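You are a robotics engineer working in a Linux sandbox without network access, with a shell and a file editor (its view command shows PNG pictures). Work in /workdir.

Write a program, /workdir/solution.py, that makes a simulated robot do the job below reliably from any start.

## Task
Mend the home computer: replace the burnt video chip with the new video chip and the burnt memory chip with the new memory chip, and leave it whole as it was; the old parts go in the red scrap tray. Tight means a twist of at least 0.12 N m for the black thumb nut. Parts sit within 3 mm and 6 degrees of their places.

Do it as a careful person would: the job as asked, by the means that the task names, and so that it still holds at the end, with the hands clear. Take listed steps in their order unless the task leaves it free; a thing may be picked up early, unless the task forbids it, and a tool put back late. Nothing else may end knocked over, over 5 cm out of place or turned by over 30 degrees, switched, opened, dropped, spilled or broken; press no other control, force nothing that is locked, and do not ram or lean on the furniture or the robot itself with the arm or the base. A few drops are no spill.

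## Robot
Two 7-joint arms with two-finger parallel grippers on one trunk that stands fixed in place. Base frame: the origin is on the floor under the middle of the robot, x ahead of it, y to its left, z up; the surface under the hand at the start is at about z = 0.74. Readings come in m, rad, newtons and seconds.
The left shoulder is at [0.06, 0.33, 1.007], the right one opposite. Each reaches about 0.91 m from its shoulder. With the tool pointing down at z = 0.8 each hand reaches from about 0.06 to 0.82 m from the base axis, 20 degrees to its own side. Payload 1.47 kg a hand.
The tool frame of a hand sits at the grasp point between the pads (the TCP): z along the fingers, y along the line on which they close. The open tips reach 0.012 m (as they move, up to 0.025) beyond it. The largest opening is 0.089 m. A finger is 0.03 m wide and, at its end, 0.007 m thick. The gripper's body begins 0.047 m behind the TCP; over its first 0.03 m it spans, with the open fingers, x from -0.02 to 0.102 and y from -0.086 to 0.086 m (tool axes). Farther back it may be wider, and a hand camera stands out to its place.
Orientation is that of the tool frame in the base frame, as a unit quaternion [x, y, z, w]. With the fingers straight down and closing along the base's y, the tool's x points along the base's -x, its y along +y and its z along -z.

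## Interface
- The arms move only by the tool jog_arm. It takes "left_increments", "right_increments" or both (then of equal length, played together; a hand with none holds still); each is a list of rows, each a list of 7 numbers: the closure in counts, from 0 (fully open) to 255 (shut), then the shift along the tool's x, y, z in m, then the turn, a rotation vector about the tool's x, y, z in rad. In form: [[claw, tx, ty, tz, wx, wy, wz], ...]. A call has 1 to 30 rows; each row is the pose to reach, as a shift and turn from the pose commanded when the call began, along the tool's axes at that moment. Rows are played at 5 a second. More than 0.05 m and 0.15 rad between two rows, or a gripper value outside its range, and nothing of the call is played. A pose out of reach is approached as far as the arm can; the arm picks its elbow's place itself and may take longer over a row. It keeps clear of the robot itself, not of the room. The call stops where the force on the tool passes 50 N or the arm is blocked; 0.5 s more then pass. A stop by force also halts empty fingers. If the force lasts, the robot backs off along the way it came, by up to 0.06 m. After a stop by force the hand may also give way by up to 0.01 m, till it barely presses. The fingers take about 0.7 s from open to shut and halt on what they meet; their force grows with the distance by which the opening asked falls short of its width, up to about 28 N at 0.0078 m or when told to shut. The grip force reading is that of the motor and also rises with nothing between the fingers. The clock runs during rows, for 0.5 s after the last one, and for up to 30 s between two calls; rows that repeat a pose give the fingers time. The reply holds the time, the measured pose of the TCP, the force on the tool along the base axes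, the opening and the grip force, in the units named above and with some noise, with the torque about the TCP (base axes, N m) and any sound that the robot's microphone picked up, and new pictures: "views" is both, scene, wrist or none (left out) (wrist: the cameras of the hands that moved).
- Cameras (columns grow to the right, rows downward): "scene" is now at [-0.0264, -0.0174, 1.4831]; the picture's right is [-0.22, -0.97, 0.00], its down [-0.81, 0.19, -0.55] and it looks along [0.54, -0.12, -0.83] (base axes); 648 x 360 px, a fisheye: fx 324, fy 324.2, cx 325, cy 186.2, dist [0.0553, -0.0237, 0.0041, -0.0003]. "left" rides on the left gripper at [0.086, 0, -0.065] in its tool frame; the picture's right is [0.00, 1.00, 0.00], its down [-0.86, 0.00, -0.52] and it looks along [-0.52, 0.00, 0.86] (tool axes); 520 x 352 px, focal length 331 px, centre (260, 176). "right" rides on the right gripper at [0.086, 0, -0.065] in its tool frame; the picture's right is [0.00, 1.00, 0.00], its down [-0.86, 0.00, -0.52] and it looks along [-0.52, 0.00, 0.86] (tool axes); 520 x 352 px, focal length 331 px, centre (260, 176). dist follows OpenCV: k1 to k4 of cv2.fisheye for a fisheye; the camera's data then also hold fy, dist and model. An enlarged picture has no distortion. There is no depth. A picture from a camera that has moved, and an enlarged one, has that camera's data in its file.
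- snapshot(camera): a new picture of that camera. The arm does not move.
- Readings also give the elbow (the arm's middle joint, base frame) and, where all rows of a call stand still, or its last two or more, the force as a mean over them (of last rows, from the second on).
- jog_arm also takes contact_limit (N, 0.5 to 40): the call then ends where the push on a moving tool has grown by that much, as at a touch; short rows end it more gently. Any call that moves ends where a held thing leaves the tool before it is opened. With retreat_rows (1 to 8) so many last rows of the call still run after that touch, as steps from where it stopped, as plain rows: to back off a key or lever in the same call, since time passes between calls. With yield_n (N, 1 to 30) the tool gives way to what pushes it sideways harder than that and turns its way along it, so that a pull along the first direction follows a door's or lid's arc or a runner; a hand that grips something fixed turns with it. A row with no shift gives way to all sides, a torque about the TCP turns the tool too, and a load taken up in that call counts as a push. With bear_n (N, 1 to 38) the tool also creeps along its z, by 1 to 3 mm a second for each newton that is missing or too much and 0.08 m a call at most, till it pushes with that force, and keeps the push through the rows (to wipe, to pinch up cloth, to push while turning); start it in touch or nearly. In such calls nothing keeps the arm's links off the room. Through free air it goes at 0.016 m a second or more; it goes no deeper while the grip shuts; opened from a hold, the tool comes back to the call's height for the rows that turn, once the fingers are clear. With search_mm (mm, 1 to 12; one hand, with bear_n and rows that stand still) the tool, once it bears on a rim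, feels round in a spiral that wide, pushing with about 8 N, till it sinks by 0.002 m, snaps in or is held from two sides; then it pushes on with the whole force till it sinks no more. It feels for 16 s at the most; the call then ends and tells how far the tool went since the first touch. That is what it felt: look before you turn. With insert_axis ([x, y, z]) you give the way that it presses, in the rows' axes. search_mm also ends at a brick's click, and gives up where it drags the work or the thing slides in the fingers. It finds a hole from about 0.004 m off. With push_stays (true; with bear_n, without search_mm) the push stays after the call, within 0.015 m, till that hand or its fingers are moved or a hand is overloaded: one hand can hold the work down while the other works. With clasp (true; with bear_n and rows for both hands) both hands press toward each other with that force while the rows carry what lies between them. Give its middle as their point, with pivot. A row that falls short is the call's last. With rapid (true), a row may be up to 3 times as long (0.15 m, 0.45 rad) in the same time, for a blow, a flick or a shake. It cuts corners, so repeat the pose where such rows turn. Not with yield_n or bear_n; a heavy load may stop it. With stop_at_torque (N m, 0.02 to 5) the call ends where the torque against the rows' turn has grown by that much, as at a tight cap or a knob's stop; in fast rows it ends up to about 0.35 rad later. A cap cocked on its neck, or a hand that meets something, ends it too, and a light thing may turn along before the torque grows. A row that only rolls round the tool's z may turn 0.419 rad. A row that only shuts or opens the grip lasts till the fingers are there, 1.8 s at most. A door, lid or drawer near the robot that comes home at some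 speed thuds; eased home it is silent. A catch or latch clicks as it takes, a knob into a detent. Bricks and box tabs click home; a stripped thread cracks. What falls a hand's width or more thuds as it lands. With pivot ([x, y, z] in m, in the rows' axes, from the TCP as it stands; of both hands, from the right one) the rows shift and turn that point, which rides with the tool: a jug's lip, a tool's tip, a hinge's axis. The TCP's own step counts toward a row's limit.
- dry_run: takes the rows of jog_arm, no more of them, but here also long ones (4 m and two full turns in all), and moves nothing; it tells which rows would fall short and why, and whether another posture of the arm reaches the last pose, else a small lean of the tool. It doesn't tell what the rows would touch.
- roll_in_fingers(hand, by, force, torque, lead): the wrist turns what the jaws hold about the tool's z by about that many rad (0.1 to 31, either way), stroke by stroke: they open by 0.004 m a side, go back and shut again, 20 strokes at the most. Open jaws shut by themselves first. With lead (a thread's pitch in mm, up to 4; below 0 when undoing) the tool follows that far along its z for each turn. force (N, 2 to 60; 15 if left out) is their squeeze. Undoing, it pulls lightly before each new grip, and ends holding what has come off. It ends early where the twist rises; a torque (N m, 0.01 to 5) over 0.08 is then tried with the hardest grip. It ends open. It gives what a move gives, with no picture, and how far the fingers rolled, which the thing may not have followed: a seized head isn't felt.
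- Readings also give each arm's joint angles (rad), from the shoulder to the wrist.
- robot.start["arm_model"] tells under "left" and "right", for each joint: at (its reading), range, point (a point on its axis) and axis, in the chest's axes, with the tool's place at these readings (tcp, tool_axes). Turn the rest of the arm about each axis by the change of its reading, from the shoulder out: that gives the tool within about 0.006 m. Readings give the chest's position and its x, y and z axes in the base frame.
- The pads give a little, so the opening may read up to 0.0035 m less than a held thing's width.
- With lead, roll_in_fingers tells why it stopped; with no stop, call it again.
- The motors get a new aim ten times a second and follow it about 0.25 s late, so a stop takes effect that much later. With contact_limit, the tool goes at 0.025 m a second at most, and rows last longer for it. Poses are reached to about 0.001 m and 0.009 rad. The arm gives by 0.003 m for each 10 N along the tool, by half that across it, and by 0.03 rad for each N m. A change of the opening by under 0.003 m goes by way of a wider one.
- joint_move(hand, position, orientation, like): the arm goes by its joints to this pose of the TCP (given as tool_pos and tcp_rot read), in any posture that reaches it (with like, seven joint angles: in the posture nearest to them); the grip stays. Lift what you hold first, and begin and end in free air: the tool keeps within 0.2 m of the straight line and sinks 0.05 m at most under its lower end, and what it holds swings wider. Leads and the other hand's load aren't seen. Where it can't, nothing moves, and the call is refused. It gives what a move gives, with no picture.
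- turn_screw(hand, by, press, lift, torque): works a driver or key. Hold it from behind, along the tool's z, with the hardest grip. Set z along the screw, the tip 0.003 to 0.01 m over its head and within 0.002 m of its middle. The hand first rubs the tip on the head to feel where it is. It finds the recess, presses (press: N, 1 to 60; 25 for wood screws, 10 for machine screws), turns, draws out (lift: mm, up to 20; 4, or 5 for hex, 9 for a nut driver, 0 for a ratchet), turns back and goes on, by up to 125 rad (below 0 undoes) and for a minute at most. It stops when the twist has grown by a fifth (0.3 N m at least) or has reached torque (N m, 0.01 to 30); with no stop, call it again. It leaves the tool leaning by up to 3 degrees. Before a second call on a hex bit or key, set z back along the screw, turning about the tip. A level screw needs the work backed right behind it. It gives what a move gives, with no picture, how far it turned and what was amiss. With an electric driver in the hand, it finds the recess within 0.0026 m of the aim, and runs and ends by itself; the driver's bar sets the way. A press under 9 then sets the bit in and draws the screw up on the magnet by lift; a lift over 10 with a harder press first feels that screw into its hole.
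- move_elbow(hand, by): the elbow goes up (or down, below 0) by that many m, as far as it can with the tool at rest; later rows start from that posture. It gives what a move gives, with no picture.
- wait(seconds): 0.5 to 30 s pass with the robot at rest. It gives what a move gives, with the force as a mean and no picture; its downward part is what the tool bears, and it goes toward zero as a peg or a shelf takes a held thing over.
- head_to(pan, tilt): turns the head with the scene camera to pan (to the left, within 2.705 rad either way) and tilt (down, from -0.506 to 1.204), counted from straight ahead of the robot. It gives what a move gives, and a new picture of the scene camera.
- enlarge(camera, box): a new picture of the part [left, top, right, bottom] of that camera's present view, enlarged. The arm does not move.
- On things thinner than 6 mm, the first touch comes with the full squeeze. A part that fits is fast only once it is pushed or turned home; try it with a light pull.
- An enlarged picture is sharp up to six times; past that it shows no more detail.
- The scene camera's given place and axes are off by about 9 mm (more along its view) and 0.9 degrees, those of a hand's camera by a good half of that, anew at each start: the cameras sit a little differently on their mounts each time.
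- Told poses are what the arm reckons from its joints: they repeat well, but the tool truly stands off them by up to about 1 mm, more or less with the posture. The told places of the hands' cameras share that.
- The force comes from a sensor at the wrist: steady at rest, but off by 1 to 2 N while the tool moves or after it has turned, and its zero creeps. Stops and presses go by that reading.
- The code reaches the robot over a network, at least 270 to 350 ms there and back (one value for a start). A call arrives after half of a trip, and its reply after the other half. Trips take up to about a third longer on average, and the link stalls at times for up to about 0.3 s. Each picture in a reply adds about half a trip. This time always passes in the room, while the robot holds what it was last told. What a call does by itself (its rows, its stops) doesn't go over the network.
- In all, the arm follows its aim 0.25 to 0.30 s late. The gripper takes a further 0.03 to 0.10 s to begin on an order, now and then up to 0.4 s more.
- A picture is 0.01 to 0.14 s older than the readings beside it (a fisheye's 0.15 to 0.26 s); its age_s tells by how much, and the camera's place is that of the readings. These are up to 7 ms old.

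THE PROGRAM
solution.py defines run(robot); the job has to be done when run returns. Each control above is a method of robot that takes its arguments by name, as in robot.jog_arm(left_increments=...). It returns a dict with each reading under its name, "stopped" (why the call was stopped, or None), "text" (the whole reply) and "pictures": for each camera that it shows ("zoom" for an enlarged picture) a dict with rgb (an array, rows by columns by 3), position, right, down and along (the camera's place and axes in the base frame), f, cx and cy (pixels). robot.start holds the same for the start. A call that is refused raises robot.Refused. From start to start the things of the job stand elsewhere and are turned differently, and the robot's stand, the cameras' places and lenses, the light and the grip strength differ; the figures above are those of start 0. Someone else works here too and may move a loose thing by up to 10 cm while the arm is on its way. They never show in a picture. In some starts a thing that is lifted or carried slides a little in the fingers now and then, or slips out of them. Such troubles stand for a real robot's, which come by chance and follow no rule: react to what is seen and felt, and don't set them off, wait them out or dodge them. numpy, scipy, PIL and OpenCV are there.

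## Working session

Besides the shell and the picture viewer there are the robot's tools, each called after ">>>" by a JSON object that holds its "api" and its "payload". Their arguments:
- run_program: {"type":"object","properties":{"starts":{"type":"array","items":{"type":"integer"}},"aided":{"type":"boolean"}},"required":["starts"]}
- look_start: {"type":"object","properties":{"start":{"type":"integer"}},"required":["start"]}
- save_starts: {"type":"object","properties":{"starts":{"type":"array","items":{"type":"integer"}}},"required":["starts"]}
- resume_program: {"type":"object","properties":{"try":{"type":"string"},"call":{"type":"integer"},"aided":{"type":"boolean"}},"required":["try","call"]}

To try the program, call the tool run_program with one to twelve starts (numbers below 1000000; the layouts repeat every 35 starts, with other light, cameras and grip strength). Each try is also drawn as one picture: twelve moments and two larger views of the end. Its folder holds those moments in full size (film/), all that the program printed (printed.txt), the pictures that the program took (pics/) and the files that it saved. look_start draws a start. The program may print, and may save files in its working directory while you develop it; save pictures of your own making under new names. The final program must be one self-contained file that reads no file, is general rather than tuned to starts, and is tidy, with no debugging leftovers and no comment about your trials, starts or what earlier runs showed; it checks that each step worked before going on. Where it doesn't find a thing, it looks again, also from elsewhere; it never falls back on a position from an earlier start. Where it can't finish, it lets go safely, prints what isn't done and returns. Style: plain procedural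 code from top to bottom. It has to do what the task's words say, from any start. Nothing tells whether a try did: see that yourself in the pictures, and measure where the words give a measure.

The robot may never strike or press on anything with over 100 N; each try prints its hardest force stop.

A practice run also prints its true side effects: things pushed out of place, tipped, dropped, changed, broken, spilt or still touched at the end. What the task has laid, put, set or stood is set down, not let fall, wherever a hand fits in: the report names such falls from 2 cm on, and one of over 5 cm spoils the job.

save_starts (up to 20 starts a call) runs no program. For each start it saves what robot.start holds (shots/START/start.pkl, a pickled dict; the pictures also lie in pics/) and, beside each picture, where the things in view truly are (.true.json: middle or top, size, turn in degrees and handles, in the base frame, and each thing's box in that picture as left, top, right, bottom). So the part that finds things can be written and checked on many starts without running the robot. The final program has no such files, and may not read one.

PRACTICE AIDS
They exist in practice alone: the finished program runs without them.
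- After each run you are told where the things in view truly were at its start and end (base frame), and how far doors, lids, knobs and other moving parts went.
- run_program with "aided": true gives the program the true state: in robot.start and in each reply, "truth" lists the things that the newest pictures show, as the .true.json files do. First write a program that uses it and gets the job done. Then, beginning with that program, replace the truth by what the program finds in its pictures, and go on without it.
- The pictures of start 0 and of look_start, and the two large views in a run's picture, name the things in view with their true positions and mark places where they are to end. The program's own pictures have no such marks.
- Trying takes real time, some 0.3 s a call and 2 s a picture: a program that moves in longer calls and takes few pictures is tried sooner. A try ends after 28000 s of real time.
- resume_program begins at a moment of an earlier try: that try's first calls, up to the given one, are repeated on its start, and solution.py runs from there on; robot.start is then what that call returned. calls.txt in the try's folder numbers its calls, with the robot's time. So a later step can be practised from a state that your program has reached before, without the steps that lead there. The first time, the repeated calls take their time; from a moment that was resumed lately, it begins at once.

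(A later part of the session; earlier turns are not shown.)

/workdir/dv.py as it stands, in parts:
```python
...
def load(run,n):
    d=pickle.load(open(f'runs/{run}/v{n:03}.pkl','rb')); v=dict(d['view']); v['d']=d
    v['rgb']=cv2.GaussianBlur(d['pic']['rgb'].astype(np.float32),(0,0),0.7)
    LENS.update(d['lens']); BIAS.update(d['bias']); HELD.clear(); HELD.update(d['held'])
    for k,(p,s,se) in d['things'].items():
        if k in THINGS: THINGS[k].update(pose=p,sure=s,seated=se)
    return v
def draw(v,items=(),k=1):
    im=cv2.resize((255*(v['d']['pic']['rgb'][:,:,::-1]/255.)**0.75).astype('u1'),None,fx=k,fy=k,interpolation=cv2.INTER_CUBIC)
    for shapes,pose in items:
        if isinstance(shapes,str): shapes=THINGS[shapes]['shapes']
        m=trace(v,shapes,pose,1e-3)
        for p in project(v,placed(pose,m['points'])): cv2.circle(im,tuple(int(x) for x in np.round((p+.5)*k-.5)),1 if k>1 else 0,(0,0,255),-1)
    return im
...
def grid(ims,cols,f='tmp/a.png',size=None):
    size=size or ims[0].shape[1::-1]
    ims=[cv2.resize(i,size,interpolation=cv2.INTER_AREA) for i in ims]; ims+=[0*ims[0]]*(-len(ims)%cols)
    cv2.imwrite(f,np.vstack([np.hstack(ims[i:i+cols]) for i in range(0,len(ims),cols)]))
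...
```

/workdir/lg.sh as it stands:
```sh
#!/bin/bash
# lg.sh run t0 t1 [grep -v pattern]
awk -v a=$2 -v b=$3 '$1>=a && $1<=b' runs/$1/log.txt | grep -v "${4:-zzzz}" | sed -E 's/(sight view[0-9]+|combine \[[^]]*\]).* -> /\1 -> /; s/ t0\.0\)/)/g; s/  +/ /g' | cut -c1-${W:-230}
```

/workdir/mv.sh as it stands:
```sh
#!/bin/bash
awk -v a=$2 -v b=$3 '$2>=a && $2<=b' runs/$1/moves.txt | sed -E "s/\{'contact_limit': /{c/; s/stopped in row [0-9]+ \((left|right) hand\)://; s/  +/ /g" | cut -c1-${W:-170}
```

```bash
cd /workdir && grep -n "heat sink" runs/013_start23/log.txt | cut -c1-230 | head -24
```

```text
50: 395.3  >>> take_off heat sink call 160 real 572
52: 398.9  examine heat sink (651.2 73.3 758.0 y-89.8 t0.0) True -> (651.3 73.2 758.0 y-89.8 t0.0) T[[651  72 767] y-90.0 t0 z[0.758, 0.776]] 
53: 398.9  plan_proper_grip heat sink -> [left (651.2 73.3 790.0 y-89.8 t-0.0) 0.0220]  
54: 407.4  take heat sink [..] -> None (0.2 0.2 31.7 y-0.0 t-0.1) op 0.0221 
108: 559.2  >>> fit heat sink call 266 real 762
110: 565.2  examine heat sink (606.8 266.1 740.0 y-90.0 t0.0) True -> None T[[662 349 749] y-92.0 t0 z[0.74, 0.758]] cpu2.3
111: 570.7  candidates [view37] heat sink True -> [(658.3 336.6 748.1 y82.5 t24.0) (662.7 363.1 740.0 y-97.5 t0.0)]  cpu8.2
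116: 587.8  examine heat sink (658.3 336.6 748.1 y82.5 t24.0) -> (661.0 351.8 736.0 y-92.4 t0.0) T[[662 349 749] y-92.0 t0 z[0.74, 0.758]] 
117: 587.8  plan_proper_grip heat sink -> [left (661.0 351.8 768.0 y-92.4 t-0.0) 0.0220]  
118: 600.6  take heat sink [..] -> None (0.0 -0.2 32.3 y-0.3 t-0.2) op 0.0221 cpu11.5
126: 667.6  PRINT Setback: the heat sink needs a better grip
128: 678.1  >>> fit heat sink call 346 real 934
132: 685.8  examine heat sink (606.4 266.1 740.0 y-89.6 t0.0) True -> (601.2 264.7 739.2 y90.1 t0.0) T[[601 264 749] y-90.0 t0 z[0.74, 0.758]] 
133: 685.8  plan_proper_grip heat sink -> [left (601.2 264.7 771.1 y90.1 t0.0) 0.0220]  
134: 695.9  take heat sink [..] -> None (-0.0 0.3 32.0 y-0.3 t-0.1) op 0.0221 
142: 763.0  PRINT Setback: the heat sink needs a better grip
144: 772.5  >>> fit heat sink call 417 real 1024
149: 780.2  examine heat sink (606.6 266.1 740.0 y-89.7 t0.0) True -> (601.1 267.1 736.0 y90.1 t0.0) T[[602 264 749] y90.0 t0 z[0.74, 0.758]] 
150: 780.2  plan_proper_grip heat sink -> [left (601.1 267.1 768.0 y90.1 t-0.0) 0.0220]  
151: 793.8  take heat sink [..] -> None (0.3 -0.6 31.7 y-0.3 t-0.4) op 0.0221 
159: 857.0  PRINT Setback: the heat sink needs a better grip
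161: 866.5  >>> fit heat sink call 488 real 1121
166: 874.3  examine heat sink (606.0 265.8 740.0 y-89.6 t0.0) True -> (600.3 266.8 736.0 y90.4 t0.0) T[[601 264 749] y-90.0 t0 z[0.74, 0.758]] 
167: 874.3  plan_proper_grip heat sink -> [left (600.3 266.8 768.0 y90.4 t-0.0) 0.0220]  
```

```bash
cd /workdir && ./lg.sh 013_start23 395 700 | cut -c1-200 | sed -n '1,10p;58,90p'; ./mv.sh 013_start23 400 425;  ./mv.sh 013_start23 595 640
```

```text
 395.3 set_down (360.3 68.9 799.2 y-89.8 t-0.2) -> None 
 395.3 >>> take_off heat sink call 160 real 572
 398.9 sight view19 -> (651.4 73.1 757.9 y-89.8 t0.3) sup 0.99 like 0.89 
 398.9 examine heat sink (651.2 73.3 758.0 y-89.8) True -> (651.3 73.2 758.0 y-89.8) T[[651 72 767] y-90.0 t0 z[0.758, 0.776]] 
 398.9 plan_proper_grip heat sink -> [left (651.2 73.3 790.0 y-89.8 t-0.0) 0.0220] 
 407.4 take heat sink [..] -> None (0.2 0.2 31.7 y-0.0 t-0.1) op 0.0221 
 417.0 set_down (606.3 266.0 771.7 y-89.8 t-0.1) -> None 
 417.0 >>> scrap burnt video chip call 175 real 595
 423.7 sight view20 -> (790.0 -34.5 740.3 y90.2 t0.2) sup 1.00 like 0.96 
 428.9 sight view21 -> (790.6 -34.0 740.7 y90.2 t0.2) sup 1.00 like 0.93 
 559.2 sight view35 -> (651.0 73.0 753.3 y-90.0 t0.2) sup 1.00 like 0.91 
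 559.2 examine new video chip (651.2 73.3 753.0 y-89.8) True -> (651.0 73.2 753.0 y-90.0) T[[651 72 758] y-90.0 t0 z[0.753, 0.762]] 
 559.2 >>> fit heat sink call 266 real 762
 565.2 sight view36 -> (605.7 266.0 740.0 y-89.9 t1.2) sup 0.00 like -0.89 cpu2.2
 565.2 examine heat sink (606.8 266.1 740.0 y-90.0) True -> None T[[662 349 749] y-92.0 t0 z[0.74, 0.758]] cpu2.3
 570.7 candidates [view37] heat sink True -> [(658.3 336.6 748.1 y82.5 t24.0) (662.7 363.1 740.0 y-97.5)] cpu8.2
 583.0 sight view38 -> (661.4 349.7 739.3 y-92.3 t0.1) sup 1.00 like 0.87 
 587.8 sight view39 -> (661.5 349.7 739.1 y-92.2 t0.5) sup 1.00 like 0.87 
 587.8 combine [view38 view39] -> (661.2 350.1 738.7 y-92.3 t0.7) 1.00/0.87 1.00/0.87 
 587.8 combine [view38 view39] -> (661.0 351.8 736.0 y-92.4) 0.32/0.86 0.30/0.84 
 587.8 examine heat sink (658.3 336.6 748.1 y82.5 t24.0) -> (661.0 351.8 736.0 y-92.4) T[[662 349 749] y-92.0 t0 z[0.74, 0.758]] 
 587.8 plan_proper_grip heat sink -> [left (661.0 351.8 768.0 y-92.4 t-0.0) 0.0220] 
 600.6 take heat sink [..] -> None (0.0 -0.2 32.3 y-0.3 t-0.2) op 0.0221 cpu11.5
 608.0 sight view40 -> (655.6 74.0 775.5 y-90.0 t1.1) sup 0.93 like 0.82 
 608.0 combine [view40] -> (655.4 73.4 775.9 y-90.0 t0.9) 0.96/0.82 
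 608.0 inspect_grip -> True (0.2 -4.9 29.6 y-0.4 t-0.7)(655.4 73.4 775.9 y-90.0 t0.9)T[[650 71 787] y-90.0 t0 z[0.777, 0.796]] 
 632.9 sight view41 -> (650.9 71.2 765.3 y-90.1 t0.4) sup 0.93 like 0.78 
 632.9 combine [view41] -> (650.8 70.8 765.6 y-90.2 t0.4) 0.99/0.78 
 632.9 inspect_grip -> True (0.9 -4.8 29.2 y-0.1 t-0.6)(650.8 70.8 765.6 y-90.2 t0.4)T[[646 69 776] y-90.0 t1 z[0.766, 0.785]] 
 667.6 insert -> False 
 667.6 PRINT Setback: the heat sink needs a better grip
 678.1 set_down (601.1 266.8 769.1 y-89.9 t-0.6) -> None 
 678.1 >>> fit heat sink call 346 real 934
 681.0 sight view42 -> (601.2 264.9 739.0 y90.1 t0.2) sup 1.00 like 0.88 
 685.8 sight view43 -> (600.5 265.1 738.4 y90.1 t1.2) sup 0.98 like 0.89 
 685.8 combine [view42 view43] -> (601.2 264.7 739.2 y90.1 t0.4) 1.00/0.88 0.97/0.88 
 685.8 examine heat sink (606.4 266.1 740.0 y-89.6) True -> (601.2 264.7 739.2 y90.1) T[[601 264 749] y-90.0 t0 z[0.74, 0.758]] 
 685.8 plan_proper_grip heat sink -> [left (601.2 264.7 771.1 y90.1) 0.0220] 
 695.9 take heat sink [..] -> None (-0.0 0.3 32.0 y-0.3 t-0.1) op 0.0221 
164 400.7 l 1 163 (651.1 73.5 812.8 y-89.4 t-0.2) F [0.2, -0.1, 0.1] Mz 0.0 op 0.0319 0.0 j 0.9 0.9 -0.7 1.4 0.6 1.1 -1.5 
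165 401.8 l 1 163 (651.2 73.4 809.2 y-89.4 t-0.1) F [0.1, 0.2, -0.1] Mz 0.0 op 0.0319 0.1 j 0.9 0.9 -0.7 1.4 0.6 1.1 -1.5 
166 403.4 l 1 163 {c5} (651.3 73.4 789.5 y-89.4 t-0.1) F [0.1, 0.1, 0.1] Mz -0.01 op 0.0319 0.1 j 0.9 0.9 -0.7 1.4 0.6 1.1 -1.5 
167 404.5 l 1 163 (651.3 73.4 789.7 y-89.8 t-0.1) F [0.0, 0.1, 0.1] Mz -0.01 op 0.0319 0.1 j 0.9 0.9 -0.7 1.4 0.6 1.1 -1.5 
168 406.0 l 1 255 (651.3 73.4 789.8 y-89.8 t-0.1) F [-0.1, -0.1, 0.0] Mz -0.01 op 0.0221 28.2 j 0.9 0.9 -0.7 1.4 0.6 1.1 -1.5 
169 407.4 l 1 255 {c20} (650.6 73.6 805.3 y-89.8 t-0.2) F [0.0, 0.0, -0.2] Mz 0.0 op 0.0221 27.7 j 0.9 0.9 -0.7 1.4 0.6 1.1 -1.5 heard: pop
170 408.9 l 2 255 (651.2 73.2 839.3 y-89.8 t-0.1) F [0.1, -0.1, -0.4] Mz 0.0 op 0.0221 27.8 j 0.9 0.9 -0.8 1.3 0.6 1.2 -1.5 
171 411.4 l 8 255 (606.6 266.4 838.7 y-90.2 t-0.2) F [0.3, -0.3, 0.1] Mz 0.0 op 0.0221 27.7 j 0.9 0.6 -0.9 1.9 0.6 1.0 -1.8 
172 412.7 l 2 255 (606.6 266.5 791.4 y-90.0 t0.0) F [0.0, 0.0, -0.6] Mz 0.0 op 0.0221 28.0 j 0.8 0.7 -0.8 1.9 0.6 0.9 -1.9 
173 414.7 l 2 255 {c3.5} (607.0 266.3 771.5 y-90.0 t0.0) F [-0.2, 0.0, 0.6] Mz 0.01 op 0.0221 28.1 j 0.8 0.7 -0.8 1.9 0.7 0.8 -1.9 TOUCH
174 416.0 l 1 157 (606.9 266.1 771.4 y-90.0 t0.0) F [-0.1, 0.0, 0.0] Mz 0.0 op 0.034 0.2 j 0.8 0.7 -0.8 1.9 0.7 0.8 -1.9 
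175 417.0 l 1 157 (606.9 265.6 800.9 y-90.0 t-0.2) F [0.1, 0.3, 0.3] Mz 0.0 op 0.034 0.0 j 0.8 0.7 -0.8 1.9 0.6 0.9 -1.9 
176 418.1 l 1 157 (606.7 266.1 836.2 y-90.0 t-0.2) F [0.0, 0.2, 0.1] Mz 0.0 op 0.034 0.1 j 0.9 0.6 -0.9 1.9 0.6 0.9 -1.8 
177 421.2 l 8 0 (789.1 -26.2 836.3 y-92.3 t-23.4) F [-0.5, -0.2, 0.0] Mz 0.02 op 0.0888 0.0 j 0.6 1.3 -0.6 0.6 0.7 1.0 -1.3 
178 422.4 l 1 0 (788.8 -26.0 814.9 y-92.3 t-23.4) F [-0.4, -0.6, -0.3] Mz 0.05 op 0.0888 0.1 j 0.6 1.3 -0.6 0.6 0.7 0.9 -1.3 
284 595.7 l 1 163 (661.2 351.0 768.5 y-92.3 t-0.3) F [0.1, 0.0, 0.0] Mz -0.01 op 0.0324 0.1 j 0.4 0.8 -0.6 1.6 0.5 0.9 -2.0 
285 597.1 l 1 163 (660.7 351.7 768.3 y-92.8 t-0.2) F [-0.1, -0.1, 0.0] Mz 0.0 op 0.0324 0.0 j 0.4 0.8 -0.6 1.6 0.5 0.9 -2.0 
286 598.4 l 1 255 (660.6 351.8 768.0 y-92.8 t-0.2) F [0.0, 0.1, 0.0] Mz -0.01 op 0.0221 28.2 j 0.4 0.8 -0.6 1.6 0.5 0.9 -2.0 
287 600.6 l 1 255 {c20} (661.0 351.6 781.1 y-92.8 t-0.2) F [0.2, 0.2, -0.2] Mz 0.0 op 0.0221 27.9 j 0.4 0.8 -0.6 1.6 0.5 0.9 -1.9 
288 602.1 l 3 255 (660.6 351.2 838.1 y-92.8 t-0.2) F [0.1, -0.2, -0.2] Mz 0.01 op 0.0221 27.8 j 0.5 0.7 -0.6 1.6 0.4 1.0 -1.9 
289 605.4 l 12 255 (650.9 74.1 837.2 y-90.3 t-0.6) F [0.6, 0.6, -0.3] Mz 0.0 op 0.0221 28.2 j 0.8 0.8 -0.6 1.4 0.4 1.1 -1.4 
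290 606.7 l 2 255 (650.6 73.7 805.2 y-90.3 t-0.5) F [0.3, 0.0, 0.1] Mz 0.01 op 0.0221 28.2 j 0.8 0.8 -0.5 1.4 0.4 1.0 -1.4 
293 610.2 l 1 255 (644.8 73.8 793.3 y-90.3 t-0.6) F [0.0, 0.2, -0.4] Mz 0.01 op 0.0221 27.8 j 0.8 0.8 -0.5 1.4 0.5 1.0 -1.4 
294 611.2 l 1 255 (646.0 73.7 795.3 y-90.3 t-0.8) F [-0.1, 0.4, -0.1] Mz 0.0 op 0.0221 27.9 j 0.8 0.8 -0.5 1.4 0.5 1.0 -1.4 
295 612.6 l 1 255 {c4} (646.3 73.8 790.1 y-90.4 t-0.8) F [0.2, -0.1, 0.3] Mz 0.0 op 0.0221 28.0 j 0.8 0.8 -0.5 1.4 0.5 1.0 -1.4 TOUCH
296 613.9 l 1 255 {c6} (646.5 73.8 790.1 y-90.4 t-0.8) F [0.2, 0.1, 0.5] Mz -0.01 op 0.0221 28.0 j 0.8 0.8 -0.5 1.4 0.5 1.0 -1.4 TOUCH
297 615.0 l 1 255 (646.0 73.6 795.5 y-90.4 t-0.8) F [0.0, -0.1, -0.3] Mz -0.01 op 0.0221 27.5 j 0.8 0.8 -0.5 1.4 0.5 1.0 -1.4 
298 616.1 l 1 255 (646.2 74.9 795.0 y-90.3 t-0.8) F [0.1, -0.1, -0.5] Mz -0.01 op 0.0221 28.0 j 0.8 0.8 -0.5 1.4 0.5 1.0 -1.4 
299 617.2 l 1 255 (646.1 74.8 795.0 y-90.4 t-0.8) F [0.1, -0.1, -0.2] Mz -0.02 op 0.0221 28.4 j 0.8 0.8 -0.5 1.4 0.5 1.0 -1.4 
300 618.2 l 1 255 (646.1 74.8 795.0 y-89.8 t-0.8) F [0.1, 0.1, -0.2] Mz -0.01 op 0.0221 27.9 j 0.8 0.8 -0.5 1.4 0.5 1.0 -1.4 
301 619.5 l 1 255 (645.7 75.0 795.7 y-89.8 t-0.1) F [0.2, 0.4, -0.2] Mz -0.01 op 0.0221 27.8 j 0.8 0.8 -0.5 1.4 0.5 1.0 -1.4 
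302 621.0 l 1 255 {c4} (645.5 75.1 790.0 y-89.8 t-0.3) F [0.0, 0.0, 0.6] Mz 0.02 op 0.0221 27.5 j 0.8 0.8 -0.5 1.4 0.5 1.0 -1.4 TOUCH
303 622.3 l 1 255 {c6} (645.7 74.8 790.0 y-89.9 t-0.3) F [0.1, -0.2, 0.4] Mz -0.01 op 0.0221 27.8 j 0.8 0.8 -0.5 1.4 0.5 1.0 -1.4 TOUCH
304 623.4 l 1 255 (645.3 75.1 795.1 y-89.8 t-0.3) F [0.1, 0.1, -0.2] Mz -0.01 op 0.0221 28.4 j 0.8 0.8 -0.5 1.4 0.5 1.0 -1.4 
305 624.5 l 1 255 (645.7 72.8 794.7 y-89.9 t-0.1) F [0.2, 0.1, -0.2] Mz -0.02 op 0.0221 28.1 j 0.8 0.8 -0.5 1.4 0.5 1.0 -1.4 
306 625.5 l 1 255 (645.6 72.0 795.7 y-90.3 t-0.8) F [-0.4, 0.2, 0.0] Mz -0.01 op 0.0221 28.6 j 0.8 0.8 -0.5 1.4 0.5 1.0 -1.4 
307 626.6 l 1 255 (646.3 72.4 795.1 y-90.3 t-1.2) F [0.1, 0.1, -0.2] Mz -0.02 op 0.0221 27.9 j 0.8 0.8 -0.5 1.4 0.5 1.0 -1.4 
308 627.7 l 1 255 (645.4 72.2 795.4 y-90.3 t-0.5) F [-0.1, 0.1, -0.2] Mz -0.02 op 0.0221 28.0 j 0.8 0.8 -0.5 1.4 0.5 1.0 -1.4 
309 629.1 l 1 255 {c4} (646.3 72.0 790.2 y-90.3 t-0.5) F [0.2, -0.2, 0.7] Mz 0.0 op 0.0221 28.4 j 0.8 0.8 -0.5 1.4 0.5 1.0 -1.4 TOUCH
310 630.4 l 1 255 {c6} (646.5 72.0 790.2 y-90.3 t-0.5) F [-0.1, 0.0, 0.6] Mz 0.01 op 0.0221 27.3 j 0.8 0.8 -0.5 1.4 0.5 1.0 -1.4 TOUCH
311 631.5 l 1 255 (645.9 72.1 794.7 y-90.3 t-0.5) F [0.0, -0.3, -0.3] Mz 0.01 op 0.0221 27.9 j 0.8 0.8 -0.5 1.4 0.4 1.0 -1.4 
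314 634.6 l 1 255 (647.2 75.4 794.3 y-89.8 t-0.5) F [-0.1, -0.2, -0.2] Mz 0.02 op 0.0221 28.0 j 0.8 0.8 -0.5 1.4 0.5 1.0 -1.4 
315 635.7 l 1 255 (646.9 74.6 795.6 y-89.8 t-0.7) F [0.0, -0.3, -0.4] Mz 0.01 op 0.0221 28.3 j 0.8 0.8 -0.5 1.4 0.4 1.0 -1.4 
316 636.8 l 1 255 (646.8 74.1 794.4 y-89.8 t-0.7) F [-0.1, -0.2, -0.3] Mz 0.01 op 0.0221 28.1 j 0.8 0.8 -0.5 1.4 0.4 1.0 -1.4 
317 638.0 l 1 255 (647.8 75.1 795.3 y-90.3 t-0.5) F [0.0, -0.3, 0.3] Mz 0.01 op 0.0221 28.2 j 0.8 0.8 -0.5 1.4 0.4 1.0 -1.4 
318 639.5 l 1 255 {c4} (647.9 75.2 790.2 y-90.3 t-0.5) F [0.2, 0.2, 0.4] Mz -0.02 op 0.0221 27.8 j 0.8 0.8 -0.5 1.4 0.4 1.0 -1.4 TOUCH
```

```bash
cd /workdir && for r in 012_start12 012_start17 012_start24 012_start6 013_start15 013_start21 013_start11; do echo $r; grep -h "inspect_grip\|PRINT" runs/$r/log.txt | grep -v "Not done" | sed -E 's/\)\(.*\)T/) T/; s/T\[.*//' | uniq -f2 | head -14| cut -c1-110 | paste - - ; done
```

```text
012_start12
 455.0  PRINT Setback: the shield is nowhere to be seen	 656.6  inspect_grip  -> True (-0.4 0.1 31.0 y0.0 t-0.5) 
 691.5  inspect_grip  -> True (-0.6 0.1 32.4 y-0.3 t-0.2) 	 808.9  inspect_grip  -> True (-0.1 0.1 31.3 y-0.2 t-0.3) 
 838.3  inspect_grip  -> True (-3.7 -0.0 33.0 y-0.3 t-0.5) 	 873.9  inspect_grip  -> False (-0.3 0.4 60.2 y-0.0 t-0.4) 
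 873.9  PRINT Setback: the shield needs a better grip	 961.1  PRINT Setback: the shield is nowhere to be seen
 988.4  inspect_grip  -> True (0.1 -0.1 59.3 y0.0 t-0.3) 	1025.2  inspect_grip  -> True (-3.8 -0.0 30.8 y-0.3 t-2.5) 
1050.2  inspect_grip  -> False (-11.4 0.1 35.7 y-0.3 t-8.9) 	1050.2  PRINT Setback: the far left nut needs a better grip
1374.1  PRINT Setback: the far left nut slipped out of the fingers	1397.5  PRINT Setback: the left arm did not get to its goal
012_start17
 479.6  PRINT Setback: the right arm did not get to its goal	 700.3  PRINT Setback: the left arm was stopped: stopped in row 1 (left hand): the force on the tool passed it
 852.6  PRINT Setback: the left arm was stopped: stopped in row 18 (left hand): the force on the tool passed i	1037.7  PRINT Setback: the burnt video chip is nowhere to be seen
1534.7  PRINT Setback: the right arm did not get to its goal	1708.2  PRINT Setback: the burnt video chip is nowhere to be seen
012_start24
 542.8  PRINT Setback: the burnt video chip is not in the tray	 769.2  PRINT Setback: the burnt video chip is nowhere to be seen
 900.5  PRINT Setback: the right arm did not get to its goal	1043.0  PRINT Setback: the left arm did not get to its goal
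1519.1  PRINT Setback: the burnt video chip is nowhere to be seen	1647.5  PRINT Setback: the left arm did not get to its goal
012_start6
 592.0  PRINT Setback: the burnt video chip is not in the tray	 610.4  PRINT Setback: no grip reaches the burnt video chip
013_start15
 570.0  inspect_grip  -> True (0.3 -0.3 30.7 y0.2 t-0.2) 	 603.4  inspect_grip  -> True (-1.0 -5.0 32.1 y0.3 t-1.1) 
 630.9  inspect_grip  -> True (-1.3 -4.9 32.3 y0.3 t-1.1) 	 663.4  PRINT Setback: the heat sink needs a better grip
 700.8  inspect_grip  -> True (0.2 -0.1 31.7 y-179.5 t-1.1) 	 815.1  inspect_grip  -> True (-0.1 -0.4 31.1 y0.2 t-0.4) 
 855.1  inspect_grip  -> True (-2.6 -0.3 32.6 y0.2 t-0.3) 	 894.0  inspect_grip  -> True (-0.7 -0.2 59.2 y0.1 t-0.1) 
 931.8  inspect_grip  -> True (0.7 -0.3 26.4 y0.3 t-0.3) 	1053.5  inspect_grip  -> True (-0.0 -0.4 27.5 y-0.0 t-0.4) 
1170.9  inspect_grip  -> True (-1.1 -0.1 27.7 y-0.2 t-0.5) 	1270.9  PRINT Both chips are replaced and the computer is shut again.
013_start21
 545.5  PRINT Setback: there is no free place for the new video chip	 612.6  inspect_grip  -> True (-0.3 0.1 31.7 y0.0 t-0.3) 
 645.0  inspect_grip  -> True (-0.8 -0.1 33.2 y-0.3 t-0.4) 	 705.5  PRINT Setback: the burnt memory chip slipped out of the fingers
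 835.3  inspect_grip  -> True (-0.2 -0.1 31.5 y-179.9 t-0.5) 	 882.8  inspect_grip  -> False (-1.9 -0.6 32.9 y-0.2 t-0.3) 
 882.8  PRINT Setback: the clock board needs a better grip	 918.9  inspect_grip  -> True (-2.1 0.1 33.1 y0.2 t-0.2) 
 953.7  inspect_grip  -> True (-0.7 0.1 60.3 y-0.1 t-0.1) 	 985.9  inspect_grip  -> True (0.3 -0.1 28.3 y0.2 t-0.9) 
1103.6  inspect_grip  -> True (3.9 0.1 24.4 y-179.8 t-1.7) 	1128.8  inspect_grip  -> True (1.3 0.1 26.3 y-179.8 t-0.4) 
1232.4  inspect_grip  -> True (1.1 0.1 26.8 y179.9 t-0.2) 	1324.0  PRINT Both chips are replaced and the computer is shut again.
013_start11
 505.6  PRINT Setback: the new video chip slipped out of the fingers	 700.0  PRINT Setback: the left arm did not get to its goal
```

```bash
cd /workdir && ./lg.sh 013_start5 100 520 'sight\|combine' | cut -c1-250 | head -50
```

```text
 111.1 examine far left nut (612.9 29.9 783.0 y-90.0) True -> (612.8 29.7 783.0 y-94.0) T[[613 30 791] y-90.0 t0 z[0.783, 0.799]] T[[613 -94 791] y-90.0 t0 z[0.783, 0.799]] T[[517 -94 791] y-90.0 t0 z[0.783, 0.799]] 
 111.1 plan_proper_grip far left nut -> [right (612.9 29.9 811.0 y90.0 t-0.0) 0.0200] 
 187.4 unscrew right -> None 
 187.4 take far left nut [..] -> None (0.7 -0.5 28.4 y179.6 t-0.5) op 0.0199 
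 197.0 set_down (523.5 147.9 768.4 y89.6 t-0.5) -> None 
 197.0 >>> take_off far right nut call 77 real 313
 203.5 examine far right nut (612.9 -94.1 783.0 y-90.0) True -> (612.7 -94.4 783.0 y-91.8) T[[524 149 748] y-88.0 t0 z[0.74, 0.756]] T[[613 -94 791] y-90.0 t0 z[0.783, 0.799]] T[[517 -94 791] y-90.0 t0 z[0.783, 0.799]] 
 203.5 plan_proper_grip far right nut -> [right (612.9 -94.1 811.0 y90.0 t-0.0) 0.0200] 
 294.9 !! 111 stopped in row 4 (right hand): the held thing left the tool; the commanded pose is now the measured one
 299.6 PRINT Setback: the far right nut slipped out of the fingers
 299.6 >>> take_off far right nut call 113 real 452
 309.0 examine far right nut (612.0 -95.1 795.0 y22.6) False -> None T[[524 149 748] y-88.0 t0 z[0.74, 0.756]] T[[ 661 -165 749] y-131.0 t90 z[0.736, 0.762]] T[[517 -94 791] y-90.0 t0 z[0.783, 0.799]] 
 313.0 candidates [view18] far right nut True -> [(665.9 -161.1 745.2 y-52.5 t54.0)] cpu4.3
 327.4 examine far right nut (665.9 -161.1 745.2 y-52.5 t54.0) -> (654.3 -160.1 748.7 y48.3 t90.3) T[[ 661 -165 749] y-131.0 t90 z[0.736, 0.762]] T[[517 -94 791] y-90.0 t0 z[0.783, 0.799]] 
 338.7 examine scrap tray (735.8 -131.3 740.0 y-90.0) -> (740.5 -134.6 740.0 y-89.8) T[[ 740 -135 751] y-90.0 t0 z[0.74, 0.762]] 
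 343.4 examine far right nut (654.3 -160.1 748.7 y48.3 t90.3) True -> (654.5 -159.9 748.8 y48.3 t90.3) T[[ 661 -165 749] y-131.0 t90 z[0.736, 0.762]] T[[517 -94 791] y-90.0 t0 z[0.783, 0.799]] 
 343.4 plan_proper_grip far right nut -> None 
 343.4 plan_any_grip far right nut [(0.0 0.0 28.0 y180.0)] -> [right (667.1 -161.7 781.2 y48.3 t-0.3) 0.0110] 
 354.6 PRINT Setback: the fingers missed the far right nut
 354.6 >>> take_off far right nut call 144 real 512
 359.4 examine far right nut (654.5 -159.9 748.8 y48.3 t90.3) True -> (654.2 -160.2 747.7 y48.3 t90.3) T[[ 660 -165 749] y-132.0 t90 z[0.736, 0.762]] T[[517 -94 791] y-90.0 t0 z[0.783, 0.799]] 
 359.4 plan_any_grip far right nut [(0.0 0.0 28.0 y180.0) (6.4 32.5 10.5 y1.1 t90.0)] -> [right (668.2 -170.5 771.3 y-31.7 t-1.2) 0.0200] 
 368.0 PRINT Setback: the fingers met something on their way to the far right nut
 368.0 >>> take_off far right nut call 151 real 523
 374.5 examine far right nut (654.2 -160.2 747.7 y48.3 t90.3) True -> (654.3 -160.1 748.4 y48.3 t90.3) T[[ 660 -165 749] y-132.0 t90 z[0.736, 0.762]] T[[517 -94 791] y-90.0 t0 z[0.783, 0.799]] 
 374.5 plan_proper_grip far right nut -> None 
 374.5 plan_any_grip far right nut [(0.0 0.0 28.0 y180.0) (6.4 32.5 10.5 y1.1 t90.0) (1.2 23.7 17.2 y2.7 t89.5)] -> [right (668.3 -170.3 771.5 y148.3 t-1.2) 0.0200] 
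 381.9 PRINT Setback: the fingers met something on their way to the far right nut
 381.9 >>> take_off far right nut call 158 real 537
 387.3 examine far right nut (654.3 -160.1 748.4 y48.3 t90.3) True -> (654.1 -160.3 748.2 y48.3 t90.3) T[[ 660 -165 749] y-132.0 t90 z[0.736, 0.762]] T[[517 -94 791] y-90.0 t0 z[0.783, 0.799]] 
 387.3 plan_proper_grip far right nut -> None 
 387.3 plan_any_grip far right nut [(0.0 0.0 28.0 y180.0) (6.4 32.5 10.5 y1.1 t90.0) (1.2 23.7 17.2 y2.7 t89.5) (1.2 23.1 17.2 y-177.4 t89.5)] -> [right (671.3 -173.6 774.2 y-31.4 t-12.1) 0.0200] 
 396.9 PRINT Setback: the fingers met something on their way to the far right nut
 396.9 >>> take_off far right nut call 165 real 552
 403.9 examine far right nut (654.1 -160.3 748.2 y48.3 t90.3) True -> (654.2 -160.2 748.3 y48.3 t90.3) T[[ 660 -165 749] y-132.0 t90 z[0.736, 0.762]] T[[517 -94 791] y-90.0 t0 z[0.783, 0.799]] 
 403.9 plan_any_grip far right nut [(0.0 0.0 28.0 y180.0) (6.4 32.5 10.5 y1.1 t90.0) (1.2 23.7 17.2 y2.7 t89.5) (1.2 23.1 17.2 y-177.4 t89.5)] -> [right (670.0 -164.9 778.9 y48.3 t-8.3) 0.0110] 
 414.2 !! 175 stopped in row 1 (right hand): the held thing left the tool; the commanded pose is now the measured one
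 418.9 PRINT Setback: the far right nut slipped out of the fingers
 418.9 >>> take_off far right nut call 177 real 577
 424.0 examine far right nut (654.5 -158.8 740.0 y48.3) False -> None T[[ 659 -165 749] y-79.0 t57 z[0.734, 0.765]] T[[517 -94 791] y-90.0 t0 z[0.783, 0.799]] 
 428.7 candidates [view29] far right nut True -> [(652.4 -170.3 745.2 y137.5 t54.0) (670.6 -331.2 745.2 y-62.5 t54.0)] cpu4.5
 436.6 examine far right nut (652.4 -170.3 745.2 y137.5 t54.0) -> None T[[ 659 -165 749] y-79.0 t57 z[0.734, 0.765]] T[[517 -94 791] y-90.0 t0 z[0.783, 0.799]] 
 448.0 examine far right nut (670.6 -331.2 745.2 y-62.5 t54.0) -> None T[[ 659 -165 749] y-79.0 t57 z[0.734, 0.765]] T[[517 -94 791] y-90.0 t0 z[0.783, 0.799]] cpu1.6
 455.8 candidates [view34 view35] far right nut True -> [..] cpu17.6
 481.0 candidates [view36] far right nut True -> [..] cpu4.3
 490.1 candidates [view37] far right nut True -> [..] cpu4.5
 499.4 candidates [view38] far right nut True -> [(565.1 -38.9 740.0 y172.5) (622.1 65.7 745.2 y-7.5 t54.0)] cpu4.3
 507.4 examine far right nut (565.1 -38.9 740.0 y172.5) -> None T[[524 149 748] y-88.0 t0 z[0.74, 0.756]] T[[ 659 -165 749] y-79.0 t57 z[0.734, 0.765]] T[[517 -94 791] y-90.0 t0 z[0.783, 0.799]] 
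 514.8 examine far right nut (622.1 65.7 745.2 y-7.5 t54.0) -> None T[[524 149 748] y-88.0 t0 z[0.74, 0.756]] T[[ 659 -165 749] y-79.0 t57 z[0.734, 0.765]] T[[517 -94 791] y-90.0 t0 z[0.783, 0.799]] 
 514.8 !! 216 left hand out of reach, approached as far as the arm can: row 7 (row 7: joint 1 at its end (1 is at the shoulder); short by 0.015 m and 0.087 rad)
```

```bash
cd /workdir && W=150 ./mv.sh 013_start5 285 301; W=150 ./mv.sh 013_start5 346 369; cat > tmp/q.py <<'E'
exec(open('dv.py').read())
ims=[]
for n in (18,19,20,24,30,31):
    v=load('013_start5',n); ims.append(draw(v,[]))
grid(ims,3,size=(520,352))
E
python3 tmp/q.py
```

```text
107 287.2 r 13 255 (613.1 -94.4 812.4 y148.0 t-0.5) F [5.2, 3.2, 0.2] Mz -0.12 op 0.0044 28.0 j 1.0 0.8 -0.7 1.6 0.6 1.0 -2.5 
108 288.6 r 1 255 {c4} (613.1 -94.4 812.4 y148.1 t-0.7) F [4.1, 2.7, 0.0] Mz -0.07 op 0.0044 28.0 j 1.0 0.7 -0.7 1.6 0.6 1.0 -2.5 TOUCH
109 289.7 r 1 255 (613.2 -94.3 812.4 y148.3 t-0.2) F [7.9, 3.8, -7.0] Mz -0.07 op 0.0044 28.2 j 1.0 0.8 -0.7 1.6 0.6 1.0 -2.5 
110 294.9 r 15 255 (612.0 -94.4 816.7 y-157.6 t-0.3) F [-1.1, 2.1, -0.3] Mz -0.04 op 0.0044 28.2 j 1.3 1.2 -1.4 1.6 1.2 1.4 2.5 
111 296.4 r 13 255 (612.7 -96.4 818.8 y-112.4 t-0.4) F [-0.5, 0.1, 1.6] Mz 0.01 op 0.0 20.7 j 1.3 1.2 -1.3 1.6 1.1 1.3 1.8 the held thing left the too
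113 299.6 r 1 241 (613.2 -96.5 818.8 y-112.4 t-0.3) F [0.0, -0.3, -0.2] Mz 0.02 op 0.004 0.1 j 1.3 1.2 -1.3 1.6 1.1 1.3 1.8 
114 300.7 r 1 241 (613.1 -96.6 847.6 y-112.4 t-0.3) F [0.0, -0.4, 0.1] Mz 0.01 op 0.004 0.1 j 1.3 1.1 -1.3 1.6 1.1 1.4 1.8 
139 347.4 r 6 195 (667.1 -161.4 806.9 y48.4 t-0.3) F [-0.1, -0.6, 0.0] Mz 0.06 op 0.0212 0.1 j 0.9 1.0 -0.9 1.4 0.8 1.2 -1.0 
140 348.5 r 1 195 (667.1 -161.5 801.1 y48.3 t-0.3) F [0.0, -0.5, -0.1] Mz 0.05 op 0.0212 0.1 j 0.9 1.0 -0.9 1.4 0.8 1.1 -1.0 
141 350.6 r 1 195 {c5} (666.9 -161.4 782.5 y48.3 t-0.3) F [0.3, 0.2, 0.8] Mz 0.0 op 0.0212 0.0 j 0.9 1.0 -0.9 1.4 0.8 1.1 -1.0 TOUCH
142 351.7 r 1 195 (666.9 -161.5 782.5 y48.3 t-0.3) F [0.1, 0.0, 0.5] Mz 0.0 op 0.0212 0.2 j 0.9 1.0 -0.9 1.4 0.8 1.1 -1.0 
143 353.2 r 1 255 (667.1 -161.7 783.0 y48.3 t-0.2) F [0.6, -0.3, 1.4] Mz 0.01 op 0.0 21.4 j 0.9 1.0 -0.9 1.4 0.8 1.1 -1.0 
144 354.6 r 1 195 (666.5 -161.4 782.6 y48.3 t-0.2) F [0.0, -0.1, 0.2] Mz -0.01 op 0.0208 0.1 j 0.9 1.0 -0.9 1.4 0.8 1.1 -1.0 
145 355.7 r 1 195 (666.9 -161.2 806.2 y48.3 t-0.4) F [-0.3, -0.1, 0.0] Mz 0.0 op 0.0208 0.0 j 0.9 1.0 -0.9 1.4 0.8 1.1 -1.0 
146 358.0 r 6 0 (654.0 -158.9 819.5 y89.8 t-0.2) F [-0.2, 0.0, 0.1] Mz -0.01 op 0.0888 0.0 j 0.9 0.8 -0.8 1.5 0.7 1.1 -1.7 
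149 365.1 r 15 169 (668.0 -170.1 806.8 y-31.9 t-1.2) F [-0.1, -0.5, 0.1] Mz 0.01 op 0.0304 0.1 j 1.0 1.1 -1.1 1.4 1.0 1.3 0.3 
150 366.3 r 1 169 (668.0 -169.9 791.7 y-31.7 t-1.3) F [-0.1, 0.0, 0.1] Mz 0.0 op 0.0304 0.1 j 1.0 1.1 -1.1 1.4 1.0 1.2 0.3 
151 368.0 r 1 169 {c5} (668.0 -170.4 782.0 y-31.7 t-1.3) F [-0.5, -0.1, 0.9] Mz 0.01 op 0.0304 0.0 j 0.9 1.1 -1.1 1.4 1.0 1.2 0.3 TOUCH
```

View /workdir/tmp/a.png

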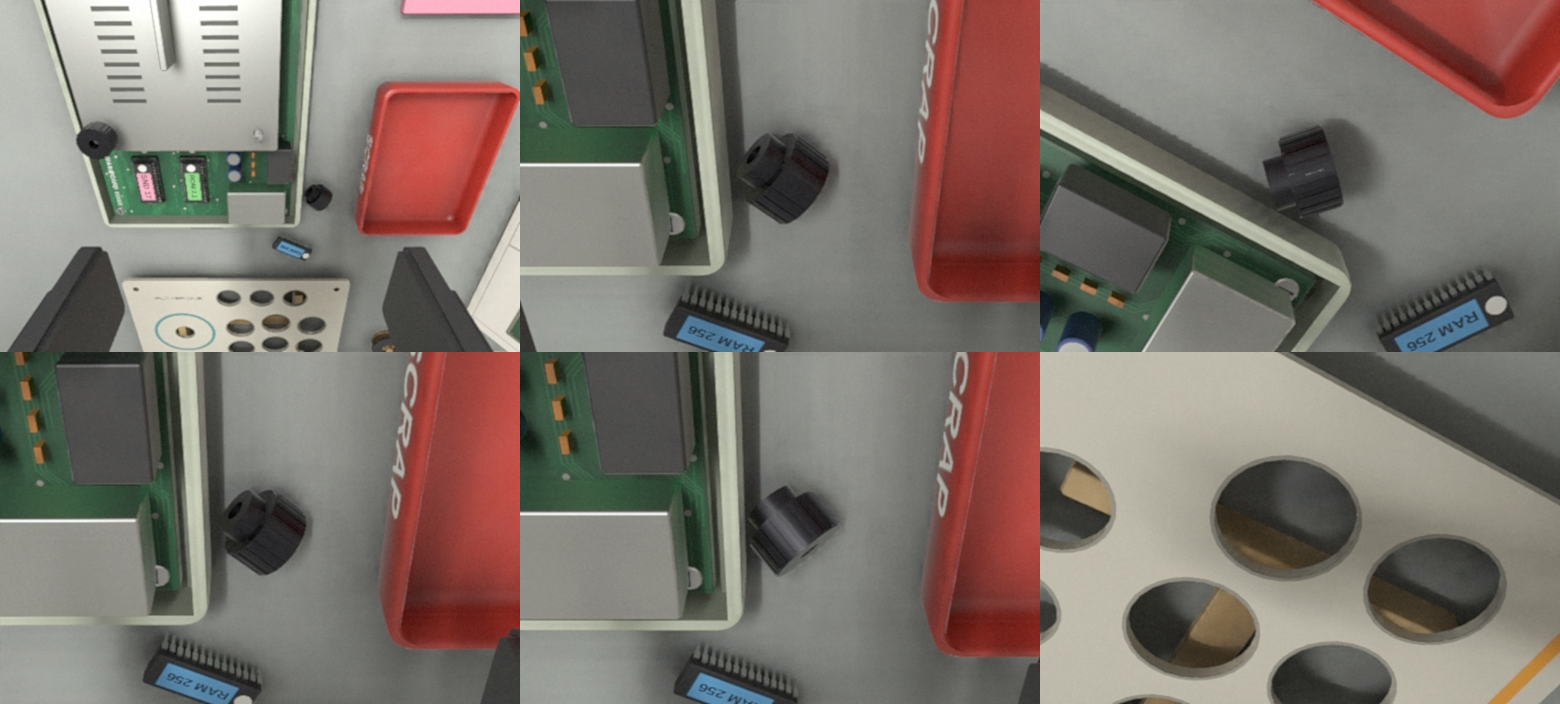

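```bash
cd /workdir && W=210 ./mv.sh 013_start5 204 288 | sed -E 's/ j [-0-9. ]+ / /'
```

```text
82 206.1 r 1 169 (612.9 -93.9 836.5 y89.8 t-0.5) F [-0.2, 0.4, 0.1] Mz 0.01 op 0.03 0.1 
83 207.2 r 1 169 (612.6 -93.9 832.0 y89.8 t-0.5) F [-0.2, -0.1, 0.0] Mz 0.0 op 0.03 0.1 
84 209.0 r 1 169 {c5} (612.1 -94.4 811.7 y89.8 t-0.5) F [-0.1, -0.2, -0.1] Mz 0.01 op 0.03 0.0 
85 210.1 r 1 169 (613.3 -93.5 811.3 y89.8 t-0.2) F [-0.2, -0.1, 0.1] Mz 0.0 op 0.03 0.0 
86 211.3 r 1 169 (613.4 -93.4 811.4 y90.3 t-0.4) F [-0.2, 0.1, -0.1] Mz 0.0 op 0.03 0.1 
87 212.4 r 1 169 (612.6 -94.7 811.3 y89.8 t-0.4) F [-0.2, 0.2, 0.1] Mz 0.0 op 0.03 0.1 
88 213.7 r 1 255 (613.0 -94.6 811.0 y89.8 t-0.2) F [1.5, 0.3, 1.1] Mz 0.01 op 0.0199 28.4 
89 215.1 r 3 255 (613.5 -94.1 811.1 y160.8 t0.0) F [4.2, 1.5, 0.0] Mz -0.06 op 0.0199 28.0 
90 220.7 r 16 255 (612.2 -94.4 811.0 y-154.7 t-0.2) F [-1.5, 1.7, -0.2] Mz -0.03 op 0.0199 27.9 
91 224.3 r 13 255 (612.2 -93.5 811.6 y149.0 t-0.2) F [0.8, 2.7, 0.1] Mz -0.01 op 0.0199 28.2 
92 229.5 r 15 255 (612.5 -94.4 811.8 y-156.2 t-0.1) F [-1.1, 2.0, 0.1] Mz -0.04 op 0.0195 27.8 
93 233.0 r 13 255 (612.6 -94.0 812.3 y149.0 t-0.3) F [-0.3, 2.5, -0.1] Mz -0.02 op 0.0195 27.5 
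94 238.1 r 15 255 (612.0 -94.7 812.1 y-156.3 t-0.5) F [-3.1, 0.2, 0.3] Mz -0.05 op 0.0185 27.3 
95 241.6 r 13 255 (612.2 -93.5 812.9 y148.8 t-0.2) F [0.3, 2.8, -0.2] Mz -0.03 op 0.0185 27.9 
96 246.6 r 15 255 (612.1 -94.4 813.4 y-156.6 t-0.2) F [0.1, 0.7, -0.1] Mz -0.05 op 0.0191 27.9 
97 250.1 r 13 255 (612.1 -93.6 814.0 y148.7 t0.0) F [1.0, 2.7, 0.2] Mz -0.04 op 0.0191 28.1 
98 254.8 r 15 255 (612.6 -94.2 814.0 y-156.6 t-0.2) F [0.4, 2.1, 0.1] Mz -0.05 op 0.0199 27.7 
99 258.3 r 13 255 (612.7 -94.0 814.5 y148.7 t-0.2) F [0.5, 3.2, 0.2] Mz -0.05 op 0.0195 27.8 
100 263.8 r 15 255 (612.6 -94.4 814.1 y-156.6 t-0.4) F [0.2, 3.1, 0.1] Mz -0.04 op 0.0199 28.0 
101 267.4 r 13 255 (612.6 -94.0 814.7 y148.6 t-0.3) F [1.2, 4.2, 0.1] Mz -0.05 op 0.0199 27.9 
102 272.2 r 15 255 (611.7 -94.5 815.3 y-157.4 t-0.6) F [-0.8, 2.2, 0.0] Mz -0.02 op 0.0195 28.1 
103 275.7 r 13 255 (612.6 -94.4 815.7 y148.6 t-0.6) F [-0.1, 2.8, 0.5] Mz -0.03 op 0.0189 27.9 
104 277.2 r 1 255 {c4} (613.9 -96.6 821.8 y148.3 t-0.3) F [-0.2, -0.9, 5.3] Mz 0.01 op 0.0185 27.3 TOUCH
105 278.4 r 1 255 (614.3 -96.5 821.7 y148.4 t-0.5) F [-5.1, -1.9, 14.6] Mz 0.03 op 0.0185 27.5 
106 283.8 r 15 255 (611.7 -94.6 812.6 y-157.2 t-0.3) F [-0.8, 2.6, 0.0] Mz 0.0 op 0.0044 28.3 
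107 287.2 r 13 255 (613.1 -94.4 812.4 y148.0 t-0.5) F [5.2, 3.2, 0.2] Mz -0.12 op 0.0044 28.0 
```

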